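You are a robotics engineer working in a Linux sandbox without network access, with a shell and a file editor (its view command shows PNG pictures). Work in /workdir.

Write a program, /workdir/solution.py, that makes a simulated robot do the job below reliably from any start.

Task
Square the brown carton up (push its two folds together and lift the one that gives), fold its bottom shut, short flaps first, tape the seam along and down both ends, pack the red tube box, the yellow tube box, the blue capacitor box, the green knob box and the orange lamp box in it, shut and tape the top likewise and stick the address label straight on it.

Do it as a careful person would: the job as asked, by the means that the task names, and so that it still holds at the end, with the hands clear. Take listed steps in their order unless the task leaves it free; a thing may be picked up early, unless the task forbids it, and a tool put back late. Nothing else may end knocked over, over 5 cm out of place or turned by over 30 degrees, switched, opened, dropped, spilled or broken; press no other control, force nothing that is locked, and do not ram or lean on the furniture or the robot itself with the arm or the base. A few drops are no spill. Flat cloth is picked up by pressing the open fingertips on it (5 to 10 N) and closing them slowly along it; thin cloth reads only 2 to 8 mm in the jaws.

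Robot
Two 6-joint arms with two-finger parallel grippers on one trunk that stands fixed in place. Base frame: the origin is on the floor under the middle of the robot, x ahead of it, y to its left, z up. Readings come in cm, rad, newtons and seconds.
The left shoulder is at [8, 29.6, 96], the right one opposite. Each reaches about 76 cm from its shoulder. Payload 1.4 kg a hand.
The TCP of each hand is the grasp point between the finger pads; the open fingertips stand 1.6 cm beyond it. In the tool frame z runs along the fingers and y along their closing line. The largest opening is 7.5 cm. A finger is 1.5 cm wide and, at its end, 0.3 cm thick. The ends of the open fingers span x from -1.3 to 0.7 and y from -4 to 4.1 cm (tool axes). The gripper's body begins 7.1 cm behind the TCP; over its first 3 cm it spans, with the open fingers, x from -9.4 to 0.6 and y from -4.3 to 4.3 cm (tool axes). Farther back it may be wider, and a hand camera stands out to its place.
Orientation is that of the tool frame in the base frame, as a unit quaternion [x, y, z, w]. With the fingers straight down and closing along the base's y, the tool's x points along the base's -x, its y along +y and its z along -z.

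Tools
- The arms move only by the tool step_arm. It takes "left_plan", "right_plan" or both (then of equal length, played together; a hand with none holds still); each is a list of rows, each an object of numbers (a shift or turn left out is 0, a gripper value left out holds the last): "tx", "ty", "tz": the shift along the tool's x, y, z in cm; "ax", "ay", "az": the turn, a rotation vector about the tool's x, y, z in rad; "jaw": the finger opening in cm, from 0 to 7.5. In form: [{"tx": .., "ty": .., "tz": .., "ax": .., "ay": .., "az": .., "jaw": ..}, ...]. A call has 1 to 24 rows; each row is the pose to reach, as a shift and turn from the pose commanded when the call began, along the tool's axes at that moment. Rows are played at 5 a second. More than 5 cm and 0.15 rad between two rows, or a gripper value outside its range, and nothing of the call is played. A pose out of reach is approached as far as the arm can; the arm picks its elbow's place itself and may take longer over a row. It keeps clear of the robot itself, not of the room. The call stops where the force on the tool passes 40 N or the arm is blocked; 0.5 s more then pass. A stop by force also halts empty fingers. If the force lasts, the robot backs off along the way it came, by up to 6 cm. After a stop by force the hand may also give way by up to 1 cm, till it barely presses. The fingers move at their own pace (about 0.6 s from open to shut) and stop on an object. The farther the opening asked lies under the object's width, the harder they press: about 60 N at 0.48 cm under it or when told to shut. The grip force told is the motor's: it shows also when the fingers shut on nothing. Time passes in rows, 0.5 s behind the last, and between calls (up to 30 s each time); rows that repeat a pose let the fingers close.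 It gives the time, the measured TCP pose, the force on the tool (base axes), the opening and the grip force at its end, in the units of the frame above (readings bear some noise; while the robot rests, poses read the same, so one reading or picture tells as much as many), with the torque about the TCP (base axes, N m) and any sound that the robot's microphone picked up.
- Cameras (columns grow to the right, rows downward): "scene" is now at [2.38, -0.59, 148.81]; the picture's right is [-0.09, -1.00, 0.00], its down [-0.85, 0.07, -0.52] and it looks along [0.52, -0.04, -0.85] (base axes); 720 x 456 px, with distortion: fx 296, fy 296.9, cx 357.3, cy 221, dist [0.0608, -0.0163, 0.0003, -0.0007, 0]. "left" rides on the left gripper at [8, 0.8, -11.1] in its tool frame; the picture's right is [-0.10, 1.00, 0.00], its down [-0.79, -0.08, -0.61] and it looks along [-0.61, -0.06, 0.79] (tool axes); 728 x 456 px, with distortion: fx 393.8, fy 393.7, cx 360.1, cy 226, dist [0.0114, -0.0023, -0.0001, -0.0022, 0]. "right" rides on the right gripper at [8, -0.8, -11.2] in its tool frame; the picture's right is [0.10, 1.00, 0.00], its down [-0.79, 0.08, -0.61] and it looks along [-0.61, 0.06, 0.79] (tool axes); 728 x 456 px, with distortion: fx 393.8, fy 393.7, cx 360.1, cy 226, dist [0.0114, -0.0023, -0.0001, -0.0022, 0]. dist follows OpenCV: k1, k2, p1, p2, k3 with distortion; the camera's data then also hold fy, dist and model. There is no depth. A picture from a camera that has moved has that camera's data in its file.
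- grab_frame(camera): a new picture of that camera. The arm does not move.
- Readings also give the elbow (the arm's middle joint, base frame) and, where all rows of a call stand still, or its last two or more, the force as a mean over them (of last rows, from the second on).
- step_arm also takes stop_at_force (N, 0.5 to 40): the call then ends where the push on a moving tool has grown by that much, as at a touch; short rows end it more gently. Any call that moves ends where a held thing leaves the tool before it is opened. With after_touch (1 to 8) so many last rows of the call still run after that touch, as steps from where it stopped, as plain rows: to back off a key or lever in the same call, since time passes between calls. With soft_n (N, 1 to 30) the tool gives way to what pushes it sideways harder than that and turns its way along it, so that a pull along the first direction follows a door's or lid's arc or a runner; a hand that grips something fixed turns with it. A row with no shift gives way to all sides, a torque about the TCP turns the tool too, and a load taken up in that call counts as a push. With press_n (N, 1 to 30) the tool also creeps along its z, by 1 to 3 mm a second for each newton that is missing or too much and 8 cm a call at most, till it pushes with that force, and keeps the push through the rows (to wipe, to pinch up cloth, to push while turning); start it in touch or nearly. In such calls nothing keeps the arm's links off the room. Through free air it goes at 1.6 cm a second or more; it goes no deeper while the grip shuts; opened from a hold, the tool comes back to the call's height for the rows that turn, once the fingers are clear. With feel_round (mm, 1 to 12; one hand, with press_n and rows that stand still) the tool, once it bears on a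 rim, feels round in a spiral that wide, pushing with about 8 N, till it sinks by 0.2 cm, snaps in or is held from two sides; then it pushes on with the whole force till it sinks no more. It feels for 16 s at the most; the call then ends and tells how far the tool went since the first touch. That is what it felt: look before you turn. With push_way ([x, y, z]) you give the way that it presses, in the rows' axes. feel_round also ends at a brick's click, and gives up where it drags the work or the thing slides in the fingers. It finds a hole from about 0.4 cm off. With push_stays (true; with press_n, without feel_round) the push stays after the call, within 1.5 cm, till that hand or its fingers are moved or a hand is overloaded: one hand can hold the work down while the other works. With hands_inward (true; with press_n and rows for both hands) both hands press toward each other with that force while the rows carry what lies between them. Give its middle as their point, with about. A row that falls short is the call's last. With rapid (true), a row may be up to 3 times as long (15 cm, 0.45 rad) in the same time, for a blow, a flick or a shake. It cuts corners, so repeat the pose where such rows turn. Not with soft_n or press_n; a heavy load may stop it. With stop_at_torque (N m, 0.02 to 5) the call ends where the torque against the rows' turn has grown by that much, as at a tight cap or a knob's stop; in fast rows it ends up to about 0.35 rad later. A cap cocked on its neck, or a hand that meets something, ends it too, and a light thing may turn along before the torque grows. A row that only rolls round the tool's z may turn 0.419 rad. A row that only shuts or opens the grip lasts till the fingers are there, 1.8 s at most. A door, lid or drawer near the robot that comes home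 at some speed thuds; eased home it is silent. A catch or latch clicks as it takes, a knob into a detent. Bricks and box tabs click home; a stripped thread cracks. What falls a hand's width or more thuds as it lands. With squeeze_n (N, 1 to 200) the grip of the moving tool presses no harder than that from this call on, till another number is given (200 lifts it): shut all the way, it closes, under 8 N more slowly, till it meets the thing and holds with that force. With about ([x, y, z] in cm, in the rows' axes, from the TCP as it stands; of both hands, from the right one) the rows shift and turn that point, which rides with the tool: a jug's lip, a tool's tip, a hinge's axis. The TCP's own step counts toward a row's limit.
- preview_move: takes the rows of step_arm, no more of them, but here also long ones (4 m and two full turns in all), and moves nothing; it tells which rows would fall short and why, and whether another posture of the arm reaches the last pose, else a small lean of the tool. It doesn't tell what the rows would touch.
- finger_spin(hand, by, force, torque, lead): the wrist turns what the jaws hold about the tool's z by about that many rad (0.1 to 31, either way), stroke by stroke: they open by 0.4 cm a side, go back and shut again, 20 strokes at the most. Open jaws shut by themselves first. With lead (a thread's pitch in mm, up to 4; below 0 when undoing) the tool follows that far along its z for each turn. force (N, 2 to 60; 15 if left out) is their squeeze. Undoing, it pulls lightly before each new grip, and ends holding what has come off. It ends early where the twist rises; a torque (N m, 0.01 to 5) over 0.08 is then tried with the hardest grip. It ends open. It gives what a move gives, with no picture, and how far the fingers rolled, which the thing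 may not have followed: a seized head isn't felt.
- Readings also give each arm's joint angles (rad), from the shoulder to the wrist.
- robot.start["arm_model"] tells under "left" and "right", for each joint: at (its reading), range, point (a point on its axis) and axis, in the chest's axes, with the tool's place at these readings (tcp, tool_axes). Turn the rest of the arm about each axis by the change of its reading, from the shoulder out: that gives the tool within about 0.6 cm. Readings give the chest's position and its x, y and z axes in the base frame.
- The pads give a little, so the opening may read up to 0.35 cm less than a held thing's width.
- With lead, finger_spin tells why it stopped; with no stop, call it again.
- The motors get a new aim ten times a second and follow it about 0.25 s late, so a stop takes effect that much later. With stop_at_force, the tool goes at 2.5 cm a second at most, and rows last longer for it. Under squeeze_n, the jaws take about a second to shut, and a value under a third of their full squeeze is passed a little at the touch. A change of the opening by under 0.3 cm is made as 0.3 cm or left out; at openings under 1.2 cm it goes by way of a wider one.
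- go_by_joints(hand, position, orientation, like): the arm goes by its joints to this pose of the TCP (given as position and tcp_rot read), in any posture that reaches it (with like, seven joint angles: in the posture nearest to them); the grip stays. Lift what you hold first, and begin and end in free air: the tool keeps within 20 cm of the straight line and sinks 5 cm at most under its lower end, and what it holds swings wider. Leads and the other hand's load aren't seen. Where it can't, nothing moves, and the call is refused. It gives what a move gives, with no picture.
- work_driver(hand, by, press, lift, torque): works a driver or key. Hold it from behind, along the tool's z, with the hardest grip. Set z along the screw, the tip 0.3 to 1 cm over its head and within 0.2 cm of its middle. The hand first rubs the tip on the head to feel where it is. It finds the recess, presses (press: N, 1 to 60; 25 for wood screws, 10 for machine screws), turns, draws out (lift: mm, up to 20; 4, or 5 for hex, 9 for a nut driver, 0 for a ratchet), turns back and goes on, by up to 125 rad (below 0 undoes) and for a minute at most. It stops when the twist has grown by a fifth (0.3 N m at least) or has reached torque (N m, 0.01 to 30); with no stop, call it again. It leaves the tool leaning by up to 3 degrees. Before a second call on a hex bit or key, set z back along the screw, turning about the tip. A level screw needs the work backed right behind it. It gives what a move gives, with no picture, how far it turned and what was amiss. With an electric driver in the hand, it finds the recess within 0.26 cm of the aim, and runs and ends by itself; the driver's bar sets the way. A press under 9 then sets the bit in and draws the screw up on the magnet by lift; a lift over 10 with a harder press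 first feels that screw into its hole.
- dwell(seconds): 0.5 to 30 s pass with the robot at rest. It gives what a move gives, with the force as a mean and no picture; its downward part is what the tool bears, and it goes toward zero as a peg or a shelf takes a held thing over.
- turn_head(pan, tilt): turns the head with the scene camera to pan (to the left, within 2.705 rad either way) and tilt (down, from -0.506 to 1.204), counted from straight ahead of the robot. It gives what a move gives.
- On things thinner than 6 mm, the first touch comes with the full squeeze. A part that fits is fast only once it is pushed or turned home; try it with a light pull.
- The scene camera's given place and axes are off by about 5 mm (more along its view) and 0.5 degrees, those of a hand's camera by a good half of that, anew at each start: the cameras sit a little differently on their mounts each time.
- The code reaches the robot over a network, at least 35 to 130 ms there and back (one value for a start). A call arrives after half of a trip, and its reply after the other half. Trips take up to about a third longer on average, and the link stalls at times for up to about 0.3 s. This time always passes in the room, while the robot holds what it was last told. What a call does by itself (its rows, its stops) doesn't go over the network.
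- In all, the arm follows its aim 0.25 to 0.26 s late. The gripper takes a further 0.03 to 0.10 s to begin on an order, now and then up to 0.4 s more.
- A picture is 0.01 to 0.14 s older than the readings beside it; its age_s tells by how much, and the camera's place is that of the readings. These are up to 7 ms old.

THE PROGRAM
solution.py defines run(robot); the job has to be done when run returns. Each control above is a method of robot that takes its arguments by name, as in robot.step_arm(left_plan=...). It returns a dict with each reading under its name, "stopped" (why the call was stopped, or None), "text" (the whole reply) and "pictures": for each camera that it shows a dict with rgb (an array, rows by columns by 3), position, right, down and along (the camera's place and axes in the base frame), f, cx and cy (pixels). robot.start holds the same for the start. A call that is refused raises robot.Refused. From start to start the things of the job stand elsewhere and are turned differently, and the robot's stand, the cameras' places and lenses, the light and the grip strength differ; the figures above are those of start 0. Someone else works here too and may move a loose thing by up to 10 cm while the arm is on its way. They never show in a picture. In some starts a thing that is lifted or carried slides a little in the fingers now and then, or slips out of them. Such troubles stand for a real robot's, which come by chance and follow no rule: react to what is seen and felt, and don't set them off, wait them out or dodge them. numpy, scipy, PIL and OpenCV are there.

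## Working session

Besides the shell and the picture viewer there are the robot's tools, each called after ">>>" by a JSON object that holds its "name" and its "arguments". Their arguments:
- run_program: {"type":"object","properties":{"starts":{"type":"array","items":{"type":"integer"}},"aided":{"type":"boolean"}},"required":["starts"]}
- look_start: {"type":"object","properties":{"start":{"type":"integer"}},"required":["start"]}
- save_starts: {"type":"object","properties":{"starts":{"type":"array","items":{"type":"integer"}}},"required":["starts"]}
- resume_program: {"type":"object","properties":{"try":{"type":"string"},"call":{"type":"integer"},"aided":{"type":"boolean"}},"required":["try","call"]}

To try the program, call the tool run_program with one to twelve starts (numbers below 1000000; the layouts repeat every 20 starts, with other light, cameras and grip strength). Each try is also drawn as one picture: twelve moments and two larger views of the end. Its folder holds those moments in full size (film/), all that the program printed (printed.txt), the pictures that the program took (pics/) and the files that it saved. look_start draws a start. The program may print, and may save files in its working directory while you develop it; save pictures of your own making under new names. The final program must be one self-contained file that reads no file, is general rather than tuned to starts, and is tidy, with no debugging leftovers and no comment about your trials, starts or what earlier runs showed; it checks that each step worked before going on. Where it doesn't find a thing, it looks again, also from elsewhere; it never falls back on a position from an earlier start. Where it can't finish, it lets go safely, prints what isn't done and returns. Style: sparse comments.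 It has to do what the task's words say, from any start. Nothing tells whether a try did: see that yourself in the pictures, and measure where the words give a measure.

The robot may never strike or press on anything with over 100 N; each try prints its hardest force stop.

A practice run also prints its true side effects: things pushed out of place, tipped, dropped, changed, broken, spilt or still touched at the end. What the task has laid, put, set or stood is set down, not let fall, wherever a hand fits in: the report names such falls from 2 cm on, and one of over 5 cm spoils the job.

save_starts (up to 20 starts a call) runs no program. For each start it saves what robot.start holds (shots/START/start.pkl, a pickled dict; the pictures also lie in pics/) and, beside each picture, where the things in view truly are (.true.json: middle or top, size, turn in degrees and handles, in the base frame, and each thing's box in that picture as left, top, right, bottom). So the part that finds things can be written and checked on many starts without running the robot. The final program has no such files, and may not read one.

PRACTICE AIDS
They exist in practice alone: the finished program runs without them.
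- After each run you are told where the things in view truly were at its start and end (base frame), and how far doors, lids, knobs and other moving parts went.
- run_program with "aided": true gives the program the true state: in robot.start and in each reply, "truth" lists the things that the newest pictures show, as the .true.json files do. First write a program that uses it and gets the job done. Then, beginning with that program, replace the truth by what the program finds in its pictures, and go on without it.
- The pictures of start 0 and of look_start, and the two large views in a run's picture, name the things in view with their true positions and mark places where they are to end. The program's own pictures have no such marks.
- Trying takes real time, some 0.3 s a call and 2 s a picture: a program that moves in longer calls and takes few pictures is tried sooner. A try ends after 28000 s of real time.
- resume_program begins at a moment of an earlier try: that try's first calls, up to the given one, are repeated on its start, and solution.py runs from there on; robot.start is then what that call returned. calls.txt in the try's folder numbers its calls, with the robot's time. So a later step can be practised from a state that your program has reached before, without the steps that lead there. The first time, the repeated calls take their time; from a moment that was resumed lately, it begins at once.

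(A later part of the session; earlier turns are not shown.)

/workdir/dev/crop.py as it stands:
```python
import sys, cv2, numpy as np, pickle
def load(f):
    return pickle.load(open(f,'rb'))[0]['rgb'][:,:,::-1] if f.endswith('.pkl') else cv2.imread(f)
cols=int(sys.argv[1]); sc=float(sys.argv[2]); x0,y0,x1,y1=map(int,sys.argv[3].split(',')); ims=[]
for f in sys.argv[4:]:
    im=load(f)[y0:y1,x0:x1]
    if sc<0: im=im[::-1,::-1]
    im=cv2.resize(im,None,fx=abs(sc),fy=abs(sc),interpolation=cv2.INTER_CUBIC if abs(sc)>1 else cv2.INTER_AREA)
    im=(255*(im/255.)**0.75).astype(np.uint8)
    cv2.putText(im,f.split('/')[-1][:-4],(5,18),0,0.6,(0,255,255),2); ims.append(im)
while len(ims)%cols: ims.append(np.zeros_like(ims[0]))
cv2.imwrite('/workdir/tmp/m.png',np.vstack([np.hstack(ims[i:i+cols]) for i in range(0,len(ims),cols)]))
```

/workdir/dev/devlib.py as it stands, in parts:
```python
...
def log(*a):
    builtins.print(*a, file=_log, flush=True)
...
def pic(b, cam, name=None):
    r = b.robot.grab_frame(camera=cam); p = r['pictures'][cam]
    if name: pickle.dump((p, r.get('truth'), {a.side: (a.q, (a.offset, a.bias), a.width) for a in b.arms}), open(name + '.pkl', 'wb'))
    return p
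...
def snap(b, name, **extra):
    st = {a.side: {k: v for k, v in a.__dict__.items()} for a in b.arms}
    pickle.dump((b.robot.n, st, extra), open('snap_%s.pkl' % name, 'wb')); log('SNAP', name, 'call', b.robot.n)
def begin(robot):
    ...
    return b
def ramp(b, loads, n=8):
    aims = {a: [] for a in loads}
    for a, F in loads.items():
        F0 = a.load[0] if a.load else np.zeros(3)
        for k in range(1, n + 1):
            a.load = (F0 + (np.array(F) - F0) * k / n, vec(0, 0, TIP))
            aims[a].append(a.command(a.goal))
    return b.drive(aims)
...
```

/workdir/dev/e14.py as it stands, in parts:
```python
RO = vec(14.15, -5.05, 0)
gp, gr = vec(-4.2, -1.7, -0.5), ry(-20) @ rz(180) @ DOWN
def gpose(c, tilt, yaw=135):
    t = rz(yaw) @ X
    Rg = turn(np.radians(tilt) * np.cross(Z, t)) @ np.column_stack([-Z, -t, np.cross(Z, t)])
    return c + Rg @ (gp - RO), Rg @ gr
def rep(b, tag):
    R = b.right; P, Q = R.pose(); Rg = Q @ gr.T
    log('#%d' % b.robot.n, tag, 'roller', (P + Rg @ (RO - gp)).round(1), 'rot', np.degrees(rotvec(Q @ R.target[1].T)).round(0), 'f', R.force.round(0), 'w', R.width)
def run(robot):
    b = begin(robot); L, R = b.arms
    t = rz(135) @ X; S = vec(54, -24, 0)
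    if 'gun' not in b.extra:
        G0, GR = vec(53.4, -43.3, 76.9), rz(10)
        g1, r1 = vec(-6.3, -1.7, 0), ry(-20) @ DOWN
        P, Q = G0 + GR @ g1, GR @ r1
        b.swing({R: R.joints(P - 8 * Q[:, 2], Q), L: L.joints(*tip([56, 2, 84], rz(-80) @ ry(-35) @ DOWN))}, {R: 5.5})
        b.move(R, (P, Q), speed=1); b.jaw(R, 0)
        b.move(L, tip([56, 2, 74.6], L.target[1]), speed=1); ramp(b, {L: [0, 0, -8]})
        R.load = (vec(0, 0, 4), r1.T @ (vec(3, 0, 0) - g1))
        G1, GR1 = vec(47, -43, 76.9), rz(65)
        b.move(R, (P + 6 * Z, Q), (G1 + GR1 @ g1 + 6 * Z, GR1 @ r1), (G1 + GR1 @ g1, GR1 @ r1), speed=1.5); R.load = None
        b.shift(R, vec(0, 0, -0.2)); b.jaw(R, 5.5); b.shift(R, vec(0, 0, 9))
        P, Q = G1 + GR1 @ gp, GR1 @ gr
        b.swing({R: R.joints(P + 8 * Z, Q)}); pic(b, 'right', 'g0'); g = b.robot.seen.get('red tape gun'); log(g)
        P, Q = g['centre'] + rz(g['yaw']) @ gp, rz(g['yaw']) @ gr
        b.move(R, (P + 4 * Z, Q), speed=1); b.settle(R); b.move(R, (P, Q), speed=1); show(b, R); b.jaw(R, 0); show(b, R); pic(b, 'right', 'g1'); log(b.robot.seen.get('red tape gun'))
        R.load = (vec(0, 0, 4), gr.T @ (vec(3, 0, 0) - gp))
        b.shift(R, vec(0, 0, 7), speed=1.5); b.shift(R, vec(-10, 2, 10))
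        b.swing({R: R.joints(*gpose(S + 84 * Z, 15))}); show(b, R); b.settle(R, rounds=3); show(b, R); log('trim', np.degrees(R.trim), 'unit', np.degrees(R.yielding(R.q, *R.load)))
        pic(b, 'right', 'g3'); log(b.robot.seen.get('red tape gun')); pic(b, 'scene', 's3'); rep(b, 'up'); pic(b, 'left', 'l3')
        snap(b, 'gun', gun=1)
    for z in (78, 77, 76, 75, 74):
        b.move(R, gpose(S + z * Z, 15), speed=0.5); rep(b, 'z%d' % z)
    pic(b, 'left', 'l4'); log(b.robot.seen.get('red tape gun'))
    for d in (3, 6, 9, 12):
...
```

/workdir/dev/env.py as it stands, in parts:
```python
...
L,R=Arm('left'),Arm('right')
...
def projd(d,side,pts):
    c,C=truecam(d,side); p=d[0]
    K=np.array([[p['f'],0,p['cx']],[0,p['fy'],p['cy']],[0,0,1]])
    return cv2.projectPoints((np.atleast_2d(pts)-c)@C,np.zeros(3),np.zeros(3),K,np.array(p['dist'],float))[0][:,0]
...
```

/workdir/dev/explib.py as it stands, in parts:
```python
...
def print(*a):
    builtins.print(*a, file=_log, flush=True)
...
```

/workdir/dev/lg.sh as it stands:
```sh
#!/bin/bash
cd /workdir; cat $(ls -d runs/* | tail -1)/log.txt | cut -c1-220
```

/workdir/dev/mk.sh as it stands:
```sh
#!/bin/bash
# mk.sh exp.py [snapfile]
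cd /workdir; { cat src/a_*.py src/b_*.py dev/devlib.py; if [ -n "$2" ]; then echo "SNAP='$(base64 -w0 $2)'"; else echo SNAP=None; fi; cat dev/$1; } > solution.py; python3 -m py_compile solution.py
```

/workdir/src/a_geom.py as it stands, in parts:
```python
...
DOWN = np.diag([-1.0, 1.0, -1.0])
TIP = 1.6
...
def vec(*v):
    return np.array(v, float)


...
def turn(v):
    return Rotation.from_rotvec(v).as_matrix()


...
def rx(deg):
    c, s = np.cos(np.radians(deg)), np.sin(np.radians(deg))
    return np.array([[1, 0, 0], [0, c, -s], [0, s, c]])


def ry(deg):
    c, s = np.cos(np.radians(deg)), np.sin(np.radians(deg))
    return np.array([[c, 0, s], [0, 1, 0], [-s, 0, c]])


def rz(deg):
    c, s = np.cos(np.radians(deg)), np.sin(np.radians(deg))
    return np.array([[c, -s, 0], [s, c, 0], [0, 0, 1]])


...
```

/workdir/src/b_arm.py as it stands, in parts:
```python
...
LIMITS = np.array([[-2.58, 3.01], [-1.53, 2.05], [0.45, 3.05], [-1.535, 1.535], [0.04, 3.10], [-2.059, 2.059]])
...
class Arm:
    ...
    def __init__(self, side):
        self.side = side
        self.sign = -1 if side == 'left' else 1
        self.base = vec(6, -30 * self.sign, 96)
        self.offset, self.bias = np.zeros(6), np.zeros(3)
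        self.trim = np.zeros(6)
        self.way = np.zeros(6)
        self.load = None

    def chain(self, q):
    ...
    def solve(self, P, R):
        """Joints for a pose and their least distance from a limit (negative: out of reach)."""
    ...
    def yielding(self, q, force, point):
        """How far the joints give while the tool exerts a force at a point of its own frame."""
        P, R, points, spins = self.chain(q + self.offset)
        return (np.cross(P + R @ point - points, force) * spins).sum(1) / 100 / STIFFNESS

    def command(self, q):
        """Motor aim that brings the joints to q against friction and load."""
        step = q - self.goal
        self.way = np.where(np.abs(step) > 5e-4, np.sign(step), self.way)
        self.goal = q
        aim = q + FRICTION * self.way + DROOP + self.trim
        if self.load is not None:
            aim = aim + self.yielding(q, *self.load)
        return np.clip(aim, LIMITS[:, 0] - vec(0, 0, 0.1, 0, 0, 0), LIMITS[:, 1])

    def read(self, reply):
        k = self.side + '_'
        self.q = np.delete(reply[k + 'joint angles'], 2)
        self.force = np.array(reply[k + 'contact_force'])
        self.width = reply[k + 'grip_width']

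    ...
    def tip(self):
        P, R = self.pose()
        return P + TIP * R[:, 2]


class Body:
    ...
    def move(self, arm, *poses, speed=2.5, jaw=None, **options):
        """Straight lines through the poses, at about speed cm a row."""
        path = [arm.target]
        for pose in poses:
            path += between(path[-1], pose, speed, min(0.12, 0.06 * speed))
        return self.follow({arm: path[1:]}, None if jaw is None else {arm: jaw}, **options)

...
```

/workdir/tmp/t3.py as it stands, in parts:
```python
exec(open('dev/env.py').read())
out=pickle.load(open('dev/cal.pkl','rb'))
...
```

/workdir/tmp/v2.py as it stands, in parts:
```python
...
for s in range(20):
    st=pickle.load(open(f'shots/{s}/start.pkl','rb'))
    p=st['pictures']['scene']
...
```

View /workdir/tmp/m.png

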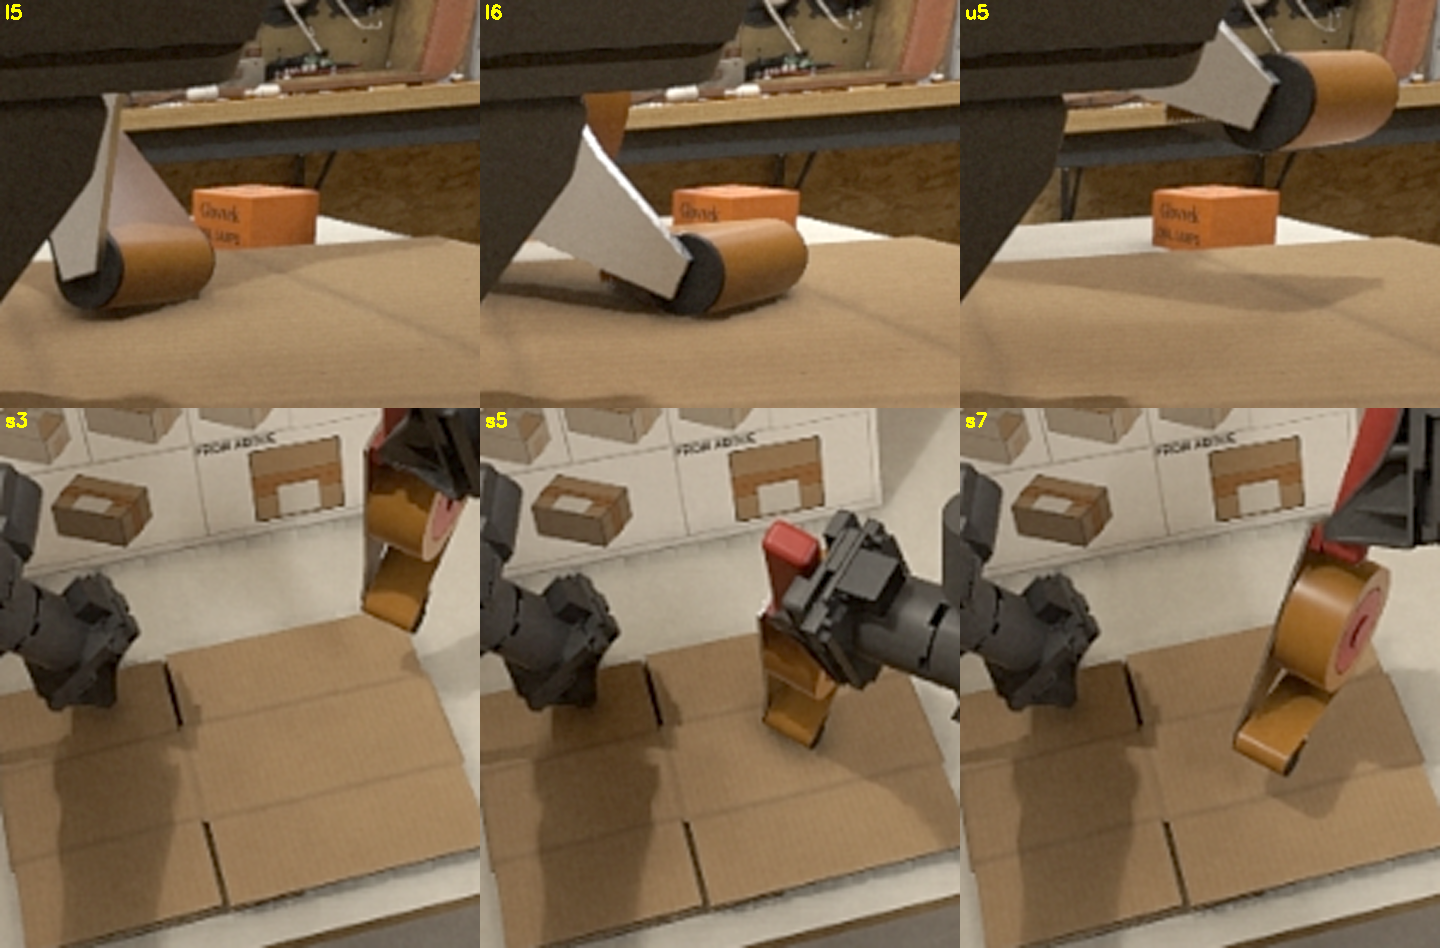

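```bash
cd /workdir; python3 - <<'E'
s=open('src/b_arm.py').read()
s=s.replace("        self.load = None\n","        self.load = self.weight = None\n")
s=s.replace("""        if self.load is not None:
            aim = aim + self.yielding(q, *self.load)
""","""        for load in (self.load, self.weight):
            if load is not None:
                aim = aim + self.yielding(q, *load)
""")
open('src/b_arm.py','w').write(s)
s=open('dev/devlib.py').read()
s=s.replace("def ramp(b, loads, n=8):","def ramp(b, loads, n=8, at=vec(0, 0, TIP)):").replace("k / n, vec(0, 0, TIP))","k / n, at)")
open('dev/devlib.py','w').write(s)
s=open('dev/e14.py').read()
s=s[:s.index('def run')]+'''def run(robot):
    b = begin(robot); L, R = b.arms
    t = rz(135) @ X; S = vec(54, -24, 0)
    R.weight, R.load = R.load, None; at = gr.T @ (RO - gp)
    b.move(R, gpose(S + 76.3 * Z, 15), speed=0.7); rep(b, 'down')
    for i, F in enumerate((5, 9, 14)):
        ramp(b, {R: -F * Z}, at=at); rep(b, 'F%d' % F)
        b.move(R, gpose(S + 5 * (i + 1) * t + 76.3 * Z, 15), speed=0.5); rep(b, 'd')
        pic(b, 'left', 'l%d' % F); pic(b, 'scene', 's%d' % F)
    log(b.robot.last['text'][:1500]); log(list(b.robot.seen))
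    snap(b, 'laid')
    ramp(b, {R: -5 * Z}, at=at)
    for a in (0, -15, -30):
        b.move(R, gpose(S + 15 * t + 76.3 * Z, a), speed=1); rep(b, 't%d' % a)
    pic(b, 'left', 'l6'); ramp(b, {R: 0 * Z}, at=at)
    for k in range(1, 6):
        b.move(R, gpose(S + (15 + 0.7 * k) * t + (76.3 + 1.2 * k) * Z, -30), speed=0.5); rep(b, 'lift%d' % k); pic(b, 'left', 'u%d' % k)
    pic(b, 'scene', 's7')
'''
open('dev/e16.py','w').write(s)
E
dev/mk.sh e16.py runs/019_start10/snap_gun.pkl
```

```text
(no output)
```

>>> {"name": "resume_program", "arguments": {"try": "019_start10", "call": 41, "aided": true}}

```text
start 10: the program ran to its end; ended at 114 s after 30 calls; force stops 0; side effects: order carton left top is still touched; order gun is still touched; picture: runs/020_start10/film.png
truly, at the start (base frame, cm): brown carton middle [49.0, -0.7, 74.2], turned -90.0 degrees; red tube box middle [36.5, 17.1, 76.0], turned -71.0 degrees; brown carton inside top [44.5, -0.7, 82.8], turned -90.0 degrees; yellow tube box middle [49.8, 18.7, 76.0], turned -156.0 degrees; blue capacitor box middle [56.7, 34.2, 75.5], turned 75.0 degrees; green knob box middle [59.4, 24.4, 75.6], turned -100.0 degrees; orange lamp box middle [38.5, -36.7, 75.5], turned -170.0 degrees; address label middle [68.5, 20.8, 81.5], turned -90.0 degrees; brown carton back bottom flap middle [39.6, -17.7, 75.2], turned to 0.0 degrees (shut 90.0, open 0.0); brown carton front bottom flap middle [39.6, -0.7, 74.2], turned to 0.0 degrees (shut 90.0, open 0.0); brown carton left bottom flap middle [40.0, 2.8, 74.9], turned to 0.0 degrees (shut 90.0, open 0.0); brown carton back wall middle [49.0, -17.7, 75.2], turned to 178.0 degrees (shut 90.0, open 0.0); brown carton left wall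 middle [49.0, 2.8, 74.9], turned to 2.0 degrees (shut 90.0, open 0.0); brown carton back top flap middle [58.4, -17.7, 75.2], turned to 0.0 degrees (shut 90.0, open 0.0); brown carton left top flap middle [58.0, 2.8, 74.9], turned to 0.0 degrees (shut 90.0, open 0.0); brown carton front top flap middle [58.4, -0.7, 74.2], turned to 0.0 degrees (shut 90.0, open 0.0)
truly, at the end (base frame, cm): red tube box middle [36.6, 27.8, 76.0], turned -92.0 degrees; brown carton inside top [42.8, 1.3, 82.8], turned -90.0 degrees; yellow tube box middle [52.5, 25.0, 76.0], turned -161.0 degrees; blue capacitor box middle [56.7, 34.2, 75.5], turned 75.0 degrees; green knob box middle [59.4, 24.4, 75.6], turned -100.0 degrees; orange lamp box middle [38.5, -36.7, 75.5], turned -170.0 degrees; brown carton left top flap middle [56.2, 4.9, 74.8], turned to 0.4 degrees (shut 90.0, open 0.0); brown carton front top flap middle [56.6, 1.4, 74.2], turned to -0.0 degrees (shut 90.0, open 0.0); red tape gun middle [49.1, -19.1, 91.8], turned 133.0 degrees; brown carton left wall middle [47.2, 4.8, 74.9], turned to 2.0 degrees (shut 90.0, open 0.0); brown carton left bottom flap middle [38.2, 4.8, 74.9], turned to 0.0 degrees (shut 90.0, open 0.0); brown carton back top flap middle [56.7, -15.6, 75.1], turned to 0.4 degrees (shut 90.0, open 0.0); brown carton front bottom flap middle [37.9, 1.3, 74.2], turned to 0.0 degrees (shut 90.0, open 0.0); brown carton back wall middle [47.3, -15.7, 75.2], turned to 178.0 degrees (shut 90.0, open 0.0); brown carton back bottom flap middle [37.9, -15.7, 75.2], turned to 0.0 degrees (shut 90.0, open 0.0); label feeder middle [73.4, 20.8, 77.7], turned -90.0 degrees
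truly, parts that move: brown carton back bottom flap turns from 90 (shut) to 0 (open) degrees: 0 at the start, 0 to 0 on the way, 0 at the end; brown carton front bottom flap turns from 90 (shut) to 0 (open) degrees: 0 at the start, 0 to 0 on the way, 0 at the end; brown carton left bottom flap turns from 90 (shut) to 0 (open) degrees: 0 at the start, 0 to 0 on the way, 0 at the end; brown carton back wall turns from 90 (shut) to 0 (open) degrees: 178 at the start, 178 to 178 on the way, 178 at the end; brown carton left wall turns from 90 (shut) to 0 (open) degrees: 2 at the start, 2 to 2 on the way, 2 at the end; brown carton back top flap turns from 90 (shut) to 0 (open) degrees: 0 at the start, 0 to 0.4 on the way, 0.4 at the end; brown carton left top flap turns from 90 (shut) to 0 (open) degrees: 0 at the start, 0 to 0.4 on the way, 0.4 at the end; brown carton front top flap turns from 90 (shut) to 0 (open) degrees: 0 at the start, 0 to 0 on the way, -0 at the end
```

```bash
cd /workdir; dev/lg.sh | grep -v "^left\|^right"; D=$(ls -d runs/* | tail -1); python3 dev/crop.py 4 -1.2 0,200,400,400 $D/{l5,l9,l14,l6,u1,u2,u3,u5}.pkl; cp tmp/m.png tmp/m1.png; python3 dev/crop.py 4 3 260,120,420,260 $D/{s5,s9,s14,s7}.pkl; python3 -c "
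import cv2,numpy as np
a=cv2.imread('tmp/m1.png');b=cv2.imread('tmp/m.png');cv2.imwrite('tmp/m.png',cv2.resize(np.vstack([a,b]),None,fx=.8,fy=.8,interpolation=3))"
```

```text
#42 down roller [ 54.3 -24.1  76.5] rot [-0. -1.  1.] f [0. 1. 2.] w 2.18
#43 F5 roller [ 54.3 -24.1  76.4] rot [-0. -1.  1.] f [-0.  0.  5.] w 2.18
#44 d roller [ 50.9 -21.1  76.5] rot [-1. -1. -1.] f [ 7. -2. -1.] w 2.18
#47 F9 roller [ 50.8 -21.1  76.5] rot [-0. -1. -2.] f [ 6. -0.  3.] w 2.18
#48 d roller [ 47.5 -18.   76.4] rot [-1. -1. -2.] f [ 6. -0.  4.] w 2.18
#51 F14 roller [ 47.1 -17.9  76.2] rot [-1. -1. -2.] f [ 4. -1.  7.] w 2.18
#52 d roller [ 43.9 -15.1  76.3] rot [-2. -1. -2.] f [ 6. -0.  8.] w 2.18
taken
['red tube box', 'brown carton inside', 'yellow tube box', 'blue capacitor box', 'green knob box', 'orange lamp box', 'address label', 'brown carton left top flap', 'brown carton front top flap', 'red tape gun', 'brown c
SNAP laid call 54
#56 t0 roller [ 44.3 -13.9  76.5] rot [-0. -2. -1.] f [-5.  0.  1.] w 2.18
#57 t-15 roller [ 44.3 -13.6  76.5] rot [-0. -2. -1.] f [-6.  0.  2.] w 2.18
#58 t-30 roller [ 44.  -13.5  76.3] rot [-0. -1. -1.] f [-6.  2.  2.] w 2.18
#61 lift1 roller [ 42.7 -12.8  77.4] rot [ 0.  1. -0.] f [ 7. -2. -8.] w 2.18
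#63 lift2 roller [ 42.5 -12.4  78.5] rot [ 0.  0. -1.] f [ 9. -2. -7.] w 2.18
#65 lift3 roller [ 41.9 -11.9  79.8] rot [ 0.  0. -1.] f [ 8. -2. -7.] w 2.18
#67 lift4 roller [ 41.5 -11.4  81.1] rot [ 0.  0. -1.] f [ 8. -2. -6.] w 2.18
#69 lift5 roller [ 41.  -10.9  82.3] rot [ 0.  0. -1.] f [ 8. -1. -6.] w 2.18
```

View /workdir/tmp/m.png

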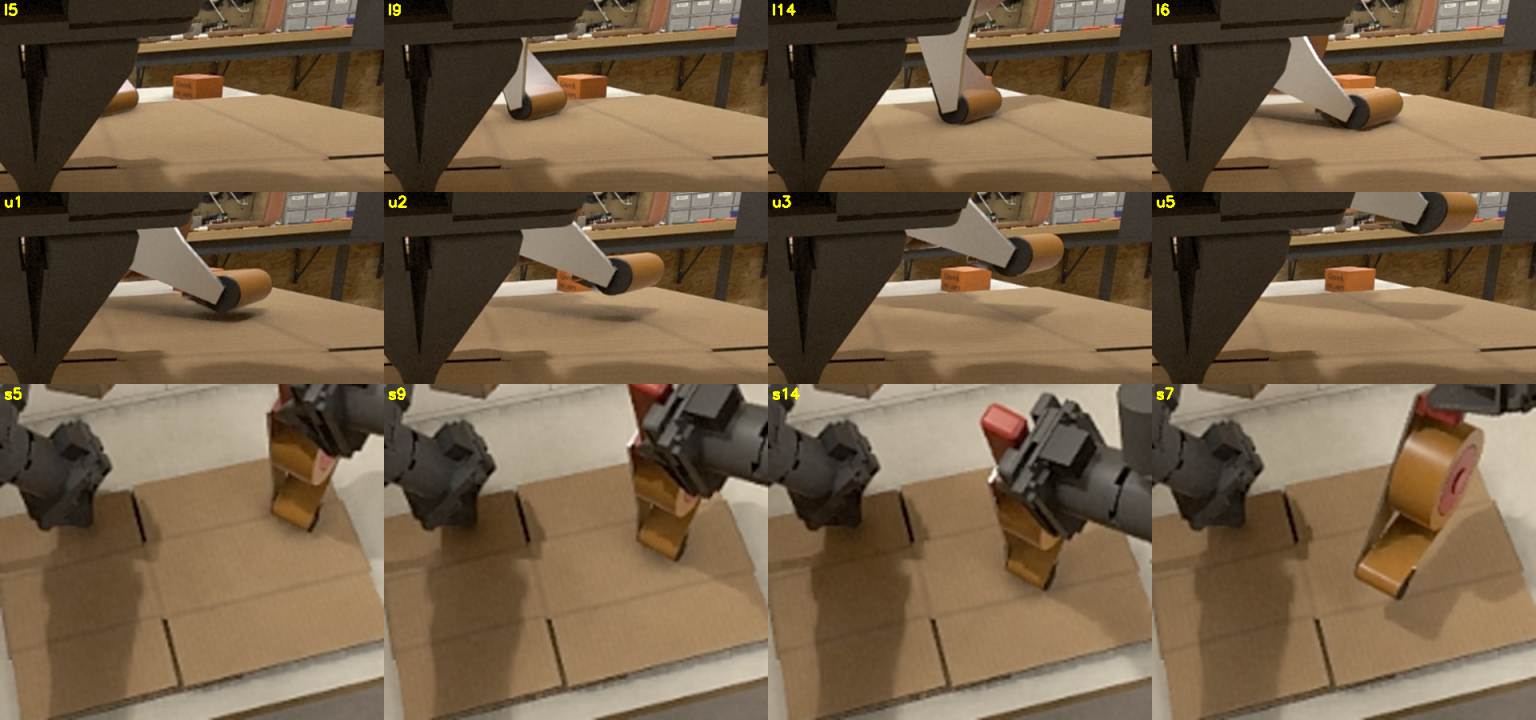

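```bash
cd /workdir
python3 - <<'E'
import json,glob,numpy as np
for s in range(20):
    T={}
    for f in glob.glob(f'shots/{s}/pics/*.true.json'):
        d=json.load(open(f)); 
        for t in (d['things'] if isinstance(d,dict) else d): T[t['name']]=t
    def f(k):
        t=T.get(k); return '%3.0f %3.0f %4.0f'%(t['centre'][0],t['centre'][1],t['yaw']) if t else '      -     '
    print('%2d'%s,'|'.join(f(k) for k in('brown carton','red tape gun','address label','red tube box','yellow tube box','blue capacitor box','green knob box','orange lamp box','roll of packing paper')),[k for k in T if 'carton' not in k and 'box' not in k and k not in('red tape gun','address label','roll of packing paper','label feeder')])
E
cat > tmp/t4.py <<'E'
exec(open('dev/env.py').read())
ims=[]
for s in range(20):
    st=pickle.load(open(f'shots/{s}/start.pkl','rb')); p=st['pictures']['scene']
    xs=np.arange(100,5,-1/3); ys=np.arange(60,-70,-1/3)
    G=np.stack([np.repeat(xs[:,None],len(ys),1),np.repeat(ys[None],len(xs),0),np.full((len(xs),len(ys)),74.)],-1)
    uv=projd((p,0,0),'scene',G.reshape(-1,3)).reshape(len(xs),len(ys),2).astype(np.float32)
    im=cv2.remap(np.ascontiguousarray(p['rgb'][:,:,::-1]),uv[...,0],uv[...,1],cv2.INTER_LINEAR)
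    for x in range(20,100,20):
        for y in range(-60,61,20): cv2.circle(im,(3*(60-y),3*(100-x)),3 if (x,y)==(40,0) else 1,(255,255,0),-1)
    cv2.putText(im,str(s),(5,18),0,0.6,(0,255,255),2); ims.append(im)
cv2.imwrite('tmp/m.png',np.vstack([np.hstack(ims[i:i+4]) for i in range(0,20,4)]))
E
python3 tmp/t4.py
```

```text
 0  47  -2  -66| 53 -43   10| 66  23 -113| 39  18 -174| 38  37    0| 66   4  -73| 52  29  -81| 33 -35   -4|      -      []
 1  41  -7 -101|      -     | 62  17  -81| 28  10  -92| 43  30   98| 51  20   27| 40  21   49| 27 -43 -143|      -      []
 2  46  -7  -81|      -     | 75  12  -79| 45  11  -90| 41  20 -120| 57  12  115| 54  27  -38| 42 -46 -160|      -      []
 3  41   5  -90| 53 -38   10| 66  26 -108| 44  26  160| 55  23    2| 40  39 -111| 55  40  112| 41 -28  177|      -      []
 4  42   0  -80| 43 -43   10| 65  18  -59| 39  40  -30| 28  20  112| 43  20  -82| 49  37  -79| 28 -39  166|      -      []
 5  42  -6 -101|      -     | 62  17  -75| 45  12  -92| 35  29  103| 64   3  -81| 48  18  -82| 40 -39  164|      -      []
 6  46   1 -105|      -     | 69  23  -86| 36  19  -89| 47  37 -165| 48  22 -124| 30  32   20| 36 -36 -138|      -      []
 7  40  -6   -4|      -     | 62  16  -95| 52  20  -85| 40  21 -142| 51  13  -87| 36  36   76| 40 -28  156|      -      []
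 8  28  -5  -96|      -     | 52  18  -98| 19  22 -164| 40  16 -150| 47  -2    1| 40  27 -119| 22 -46 -176|      -      []
 9  44  -1  -81| 53 -43   10| 70  19  -98| 39  36  -96| 37  23  -35| 59  16   76| 51  35  -71| 41 -37 -180|      -      []
10  49  -1  -90|      -     | 68  21  -90| 36  17  -71| 50  19 -156| 57  34   75| 59  24 -100| 38 -37 -170|      -      []
11  44   4  -89|      -     | 69  28  -92| 45  25  -99| 38  39 -160| 49  35 -172| 60  26  -89| 44 -36  166|      -      []
12  44  -6  -90| 48 -48   10| 64  16  -90| 31  22 -169| 40  27   24| 48  13  -57| 53  30  155| 34 -42 -170|      -      []
13  38  -3  -84|      -     | 60  25 -115| 30  18   88| 36  31  -95| 31  39  -30| 48  19    7| 28 -37 -152|      -      []
14  44  -6  -90|      -     | 64  16  -90| 33  13  -71| 34  23 -108| 55  12   -1| 49  30  -57| 34 -42 -170|      -      []
15  32  -6  -96|      -     | 53  14  -76| 29  12   86| 24  24 -107| 51  -7  157| 42  20 -126| 26 -47 -166|      -      []
16  39   9  -90|      -     | 58  31  -90| 26  29  -93| 36  44 -143| 49  29  168| 26  42   84| 28 -27 -170|      -      []
17  48  -6  -96|      -     | 67  15  -78| 44  17  -96| 41  26  115| 68   2  126| 57  22  -30| 40 -40 -154|      -      []
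18  49   2  -90|      -     | 68  21  -90| 34  21  175| 45  30   66| 69   3 -178| 44  22   80| 38 -37 -170|      -      []
19  51   1 -106| 53 -38   10| 68  30  -89| 41  24 -102| 43  34  138| 54  24    2| 56  37  -30| 39 -36 -174|      -      []
```

View /workdir/tmp/m.png

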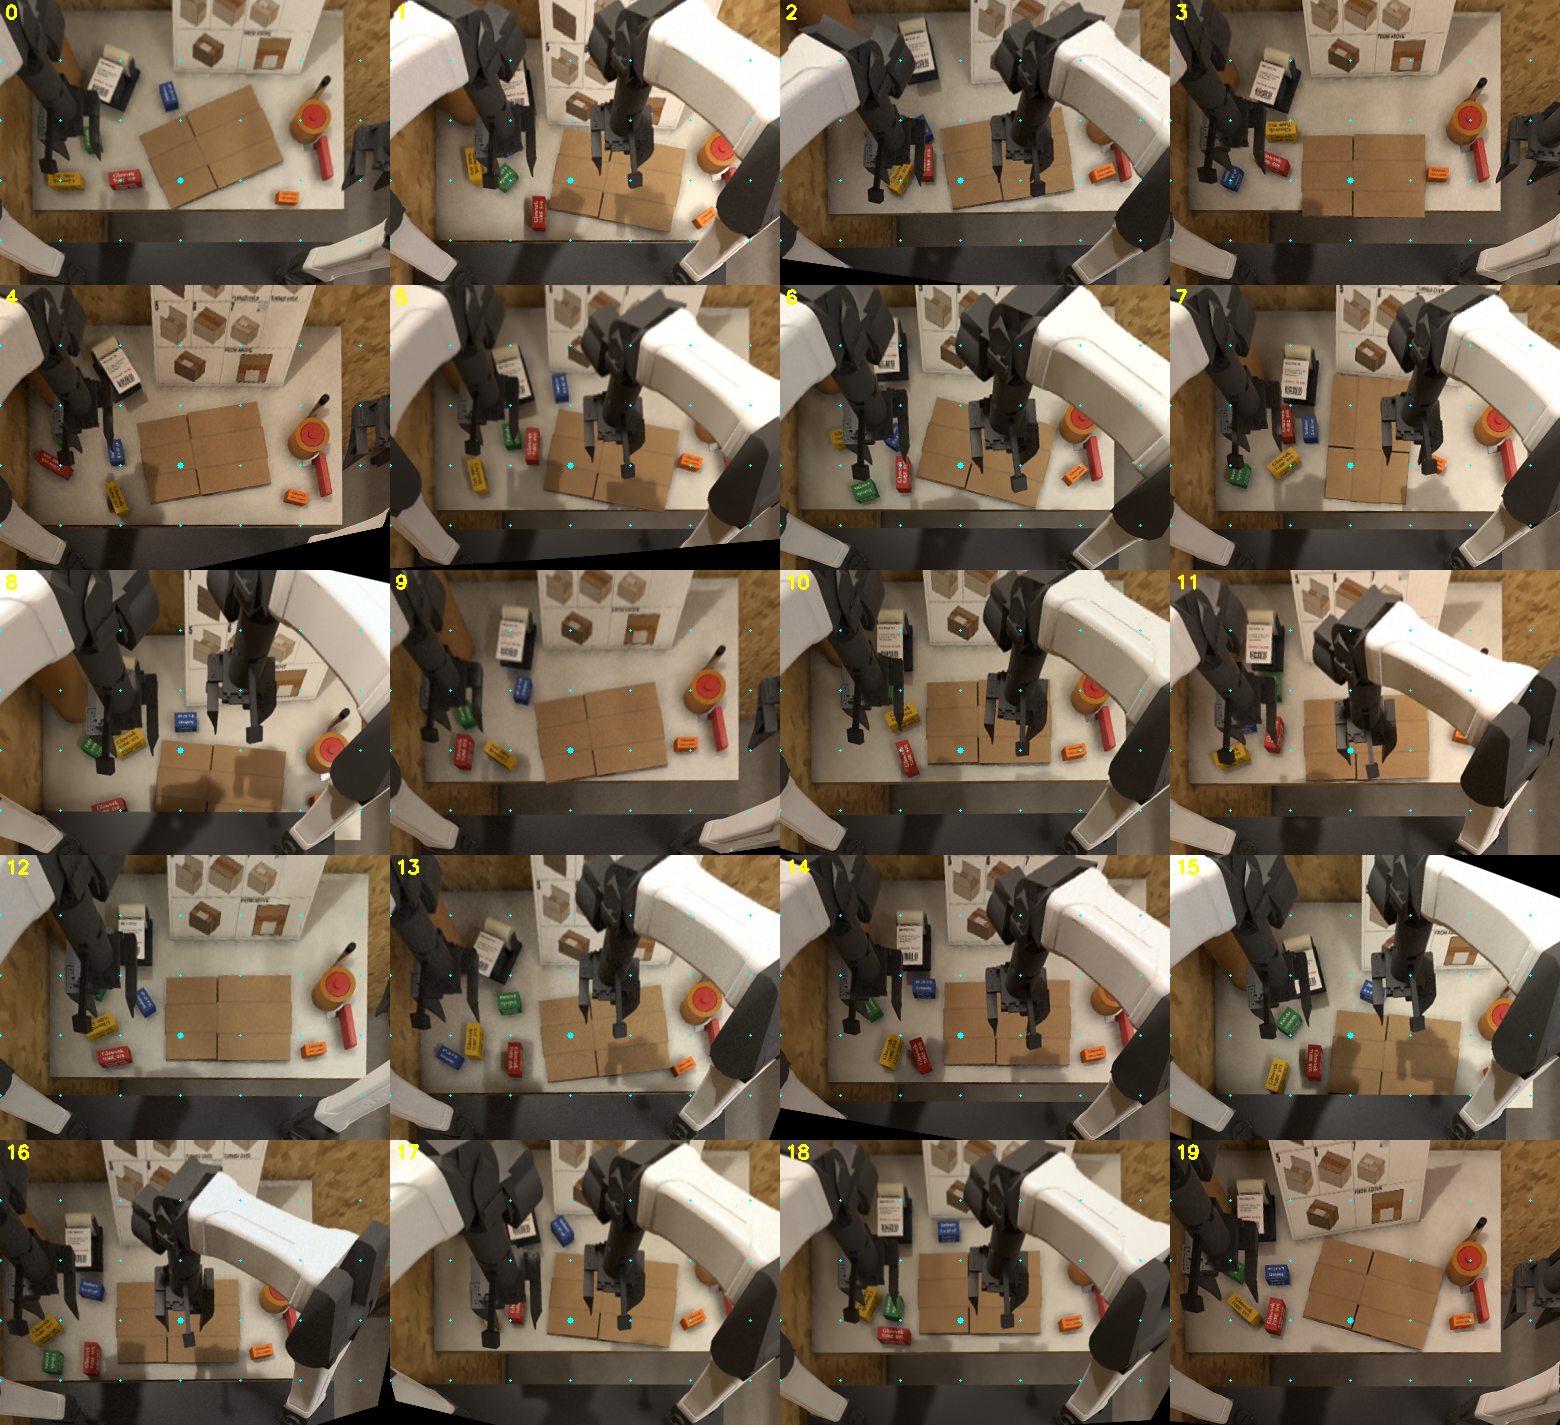

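```bash
cd /workdir; cat > tmp/t5.py <<'E'
exec(open('dev/env.py').read())
def hand(A,beta,flip):
    return rx(A.sign*(90-beta))@rz(A.sign*90*flip)@DOWN
for cx,cy in ((46,-3),(38,-5),(46,-8)):
  for flip in (1,-1):
    for beta in (20,30,40):
      out=[]
      for psi in (-120,-90,-60,-30,0,30):
        m=[]
        for A in (L,R):
            Q=ry(psi)@hand(A,beta,flip)
            mm=[A.solve(*tip(vec(cx,cy-A.sign*12.2,z),Q)) for z in (83,91)]
            q,r=min(mm,key=lambda t:t[1]); j=np.argmin(np.minimum(q-LIMITS[:,0],LIMITS[:,1]-q))
            m.append('%4.0f(%d)'%(np.degrees(r),j+1))
        out.append(''.join(m))
      print(cx,cy,flip,beta,'|'.join(out))
E
python3 tmp/t5.py
```

```text
46 -3 1 20  -45(4) -56(4)| -22(4) -23(4)|  16(4)  16(5)|  23(5)  17(5)|  19(5)  18(5)|  12(4) -12(4)
46 -3 1 30  -50(4) -58(4)| -27(4) -30(4)|  17(4)  24(4)|  35(5)  29(5)|  29(5)  28(5)|   1(4) -14(4)
46 -3 1 40  -53(4) -60(4)| -31(4) -35(4)|  18(4)  21(4)|  45(3)  36(6)|  40(5)  31(4)| -12(4) -21(4)
46 -3 -1 20  -32(4) -45(4)|  -5(4)  -4(4)|  21(5)  13(5)|  19(5)  16(5)|  18(5)  18(5)|  16(5)  -1(4)
46 -3 -1 30  -40(4) -47(4)| -11(4) -11(4)|  24(6)  23(5)|  21(6)  26(5)|  20(6)  28(5)|  11(4)  -2(4)
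46 -3 -1 40  -46(4) -52(4)| -18(4) -18(4)|  23(6)  31(6)|  20(6)  32(6)|  19(6)  32(6)|   3(4)  -6(4)
38 -5 1 20  -59(4) -84(4)| -42(4) -45(4)|  -5(4)  12(5)|  26(3)  10(6)|  21(5)  13(6)|  15(5)  -3(4)
38 -5 1 30  -65(4) -81(4)| -47(4) -55(4)|  -3(4)  10(3)|  26(3)  25(6)|  31(5)  25(6)|  23(5)  -1(4)
38 -5 1 40  -67(4) -82(4)| -50(4) -63(4)|   2(4)   5(3)|  27(3)  25(3)|  42(5)  32(6)|  15(4)  -2(4)
38 -5 -1 20  -46(4) -76(4)| -22(4) -21(4)|   8(4)   9(5)|  12(6)  15(5)|   7(6)  20(5)|   7(6)   6(4)
38 -5 -1 30  -55(4) -72(4)| -30(4) -29(4)|   7(4)  19(5)|  14(6)  24(5)|  11(6)  29(5)|  13(6)   6(4)
38 -5 -1 40  -62(4) -74(4)| -37(4) -39(4)|   5(4)  21(3)|  14(6)  34(5)|  12(6)  36(4)|  14(6)   5(4)
46 -8 1 20  -38(4) -74(4)| -19(4) -22(4)|  13(4)   1(6)|  29(5)  -1(6)|  22(5)   5(6)|  15(5) -27(4)
46 -8 1 30  -44(4) -66(4)| -23(4) -29(4)|  16(4)  19(6)|  41(5)  16(6)|  32(5)  17(6)|  13(4) -26(4)
46 -8 1 40  -47(4) -66(4)| -25(4) -36(4)|  20(4)  23(3)|  48(3)  25(6)|  42(5)  21(4)|  -7(4) -32(4)
46 -8 -1 20  -25(4) -64(4)|  -3(4)  -3(4)|  17(6)   8(5)|   8(6)  15(5)|   0(6)  11(4)|  -2(6) -13(4)
46 -8 -1 30  -34(4) -56(4)| -10(4) -10(4)|  19(6)  17(5)|  11(6)  24(5)|   7(6)  19(4)|   7(6) -12(4)
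46 -8 -1 40  -41(4) -57(4)| -16(4) -17(4)|  19(6)  28(5)|  12(6)  33(5)|   9(6)  23(4)|  11(6) -14(4)
```

```bash
cd /workdir; cat > tmp/t6.py <<'E'
exec(open('dev/env.py').read())
RO = vec(14.15, -5.05, 0)
def gpose(c,tilt,yaw,gp,gr):
    t = rz(yaw) @ X
    Rg = turn(np.radians(tilt) * np.cross(Z, t)) @ np.column_stack([-Z, -t, np.cross(Z, t)])
    return c + Rg @ (gp - RO), Rg @ gr
for name,gp,gr in (('flip20',vec(-4.2,-1.7,-.5),ry(-20)@rz(180)@DOWN),('flip0',vec(-4.2,-1.7,-.5),rz(180)@DOWN)):
 for cx,cy in ((46,0),(46,-8),(38,-8)):
  for yaw in (75,90,105,120,135):
    out=[]
    for top in (92.6,84.5):
      t=rz(yaw)@X; C=vec(cx,cy,top); m=[]
      for s,h,tl in ((-13.4,-5,0),(-13,1.2,5),(0,1.2,20),(12,1.2,50),(13.4,-5,55),(13.4,-5,25)):
        q,r=R.solve(*gpose(C+s*t+h*Z,tl,yaw,gp,gr)); j=np.argmin(np.minimum(q-LIMITS[:,0],LIMITS[:,1]-q))
        m.append('%4.0f(%d)'%(np.degrees(r),j+1))
      out.append(''.join(m))
    print(name,cx,cy,'%3d'%yaw,'|'.join(out))
E
python3 tmp/t6.py
```

```text
flip20 46 0  75   39(5)  35(5) -19(3)-153(4)-166(4) -77(3)|  39(5)  35(5)  21(5)-133(3)-150(4) -62(3)
flip20 46 0  90   54(3)  57(5)  31(5) -85(3) -89(3) -36(3)|  39(3)  53(3)  31(5) -70(3) -80(3) -22(3)
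flip20 46 0 105   59(3)  74(3)  46(5) -36(3) -35(3)  20(3)|  46(3)  57(3)  46(5) -23(3) -28(3)  32(5)
flip20 46 0 120   71(3)  66(3)  63(5)  28(5)  25(5)  44(5)|  58(3)  65(3)  63(5)  28(5)  25(5)  44(5)
flip20 46 0 135   56(5)  52(3)  71(3)  39(5)  35(5)  58(5)|  56(5)  61(5)  61(3)  39(5)  35(5)  58(5)
flip20 46 -8  75   46(3)  46(5)  25(5) -97(3)-105(3) -38(3)|  30(3)  46(3)  25(5) -82(3) -95(3) -24(3)
flip20 46 -8  90   48(3)  64(3)  37(5) -43(3) -44(3)  19(3)|  34(3)  46(3)  37(5) -29(3) -36(3)  26(5)
flip20 46 -8 105   56(3)  70(3)  53(5)  21(3)  18(5)  36(5)|  43(3)  52(3)  53(5)  21(5)  18(5)  36(5)
flip20 46 -8 120   61(5)  66(5)  71(3)  31(5)  27(5)  48(5)|  56(3)  62(3)  54(3)  31(5)  27(5)  48(5)
flip20 46 -8 135   47(5)  51(5)  67(3)  42(5)  37(5)  55(3)|  47(5)  51(5)  50(3)  42(5)  37(5)  42(3)
flip20 38 -8  75   39(3)  37(5)  19(5)-113(4)-121(4) -32(3)|  21(3)  37(5)  19(5) -91(4)-105(4) -17(3)
flip20 38 -8  90   38(3)  55(3)  29(5) -45(3) -49(3)  20(5)|  21(3)  35(3)  29(5) -30(3) -39(3)  20(5)
flip20 38 -8 105   43(3)  57(3)  43(5)  15(5)  12(5)  28(5)|  27(3)  39(3)  43(5)  15(5)  12(5)  28(5)
flip20 38 -8 120   52(3)  64(3)  61(5)  22(5)  18(5)  37(5)|  38(3)  46(3)  44(3)  22(5)  18(5)  37(5)
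flip20 38 -8 135   47(5)  52(5)  57(3)  30(5)  25(5)  49(5)|  47(5)  52(5)  39(3)  30(5)  25(5)  37(3)
flip0 46 0  75   31(5)  28(5)  16(5) -56(3) -63(3) -20(3)|  22(4)  28(5)  16(5) -48(3) -61(3) -14(3)
flip0 46 0  90   34(3)  47(3)  32(5) -26(3) -31(3)  23(5)|  22(4)  34(3)  32(5) -19(3) -29(3)  23(5)
flip0 46 0 105   40(3)  51(3)  50(5)  31(5)  28(3)  36(5)|  23(4)  38(3)  43(4)  31(5)  29(5)  36(5)
flip0 46 0 120   46(4)  59(3)  60(3)  43(5)  40(5)  49(4)|  27(4)  42(4)  41(4)  41(4)  33(4)  33(4)
flip0 46 0 135   49(4)  55(5)  56(3)  49(4)  34(4)  45(4)|  32(4)  45(4)  40(4)  32(4)  18(4)  25(4)
flip0 46 -8  75   25(3)  40(3)  22(5) -23(3) -28(3)  16(5)|  13(3)  25(3)  22(5) -15(3) -26(3)  16(5)
flip0 46 -8  90   28(3)  41(3)  39(5)  23(5)  22(5)  27(5)|  18(3)  27(3)  39(5)  23(5)  22(5)  27(5)
flip0 46 -8 105   37(3)  47(3)  53(3)  34(5)  32(5)  40(5)|  22(4)  33(3)  40(4)  34(5)  32(5)  32(4)
flip0 46 -8 120   46(4)  56(3)  49(3)  46(5)  35(4)  44(4)|  26(4)  42(4)  36(3)  32(4)  20(4)  25(4)
flip0 46 -8 135   41(5)  43(5)  47(3)  43(3)  28(4)  35(3)|  32(4)  43(5)  34(3)  25(4)   7(4)  20(4)
flip0 38 -8  75   16(3)  28(5)  12(5)   7(5)  -3(3)   8(5)|   1(3)  15(3)  12(5)   7(5)   6(5)   8(5)
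flip0 38 -8  90   17(3)  32(3)  28(5)  15(5)  15(5)  18(5)|   2(3)  15(3)  28(5)  15(5)  15(5)  18(5)
flip0 38 -8 105   22(3)  35(3)  44(3)  25(5)  23(5)  29(5)|  10(3)  19(3)  30(3)  25(5)  23(5)  28(4)
flip0 38 -8 120   32(3)  42(3)  39(3)  34(5)  32(5)  42(5)|  21(4)  27(3)  24(3)  30(4)  18(4)  22(4)
flip0 38 -8 135   40(5)  43(5)  36(3)  40(3)  27(4)  29(3)|  24(4)  38(3)  21(3)  25(4)   5(4)  19(4)
```

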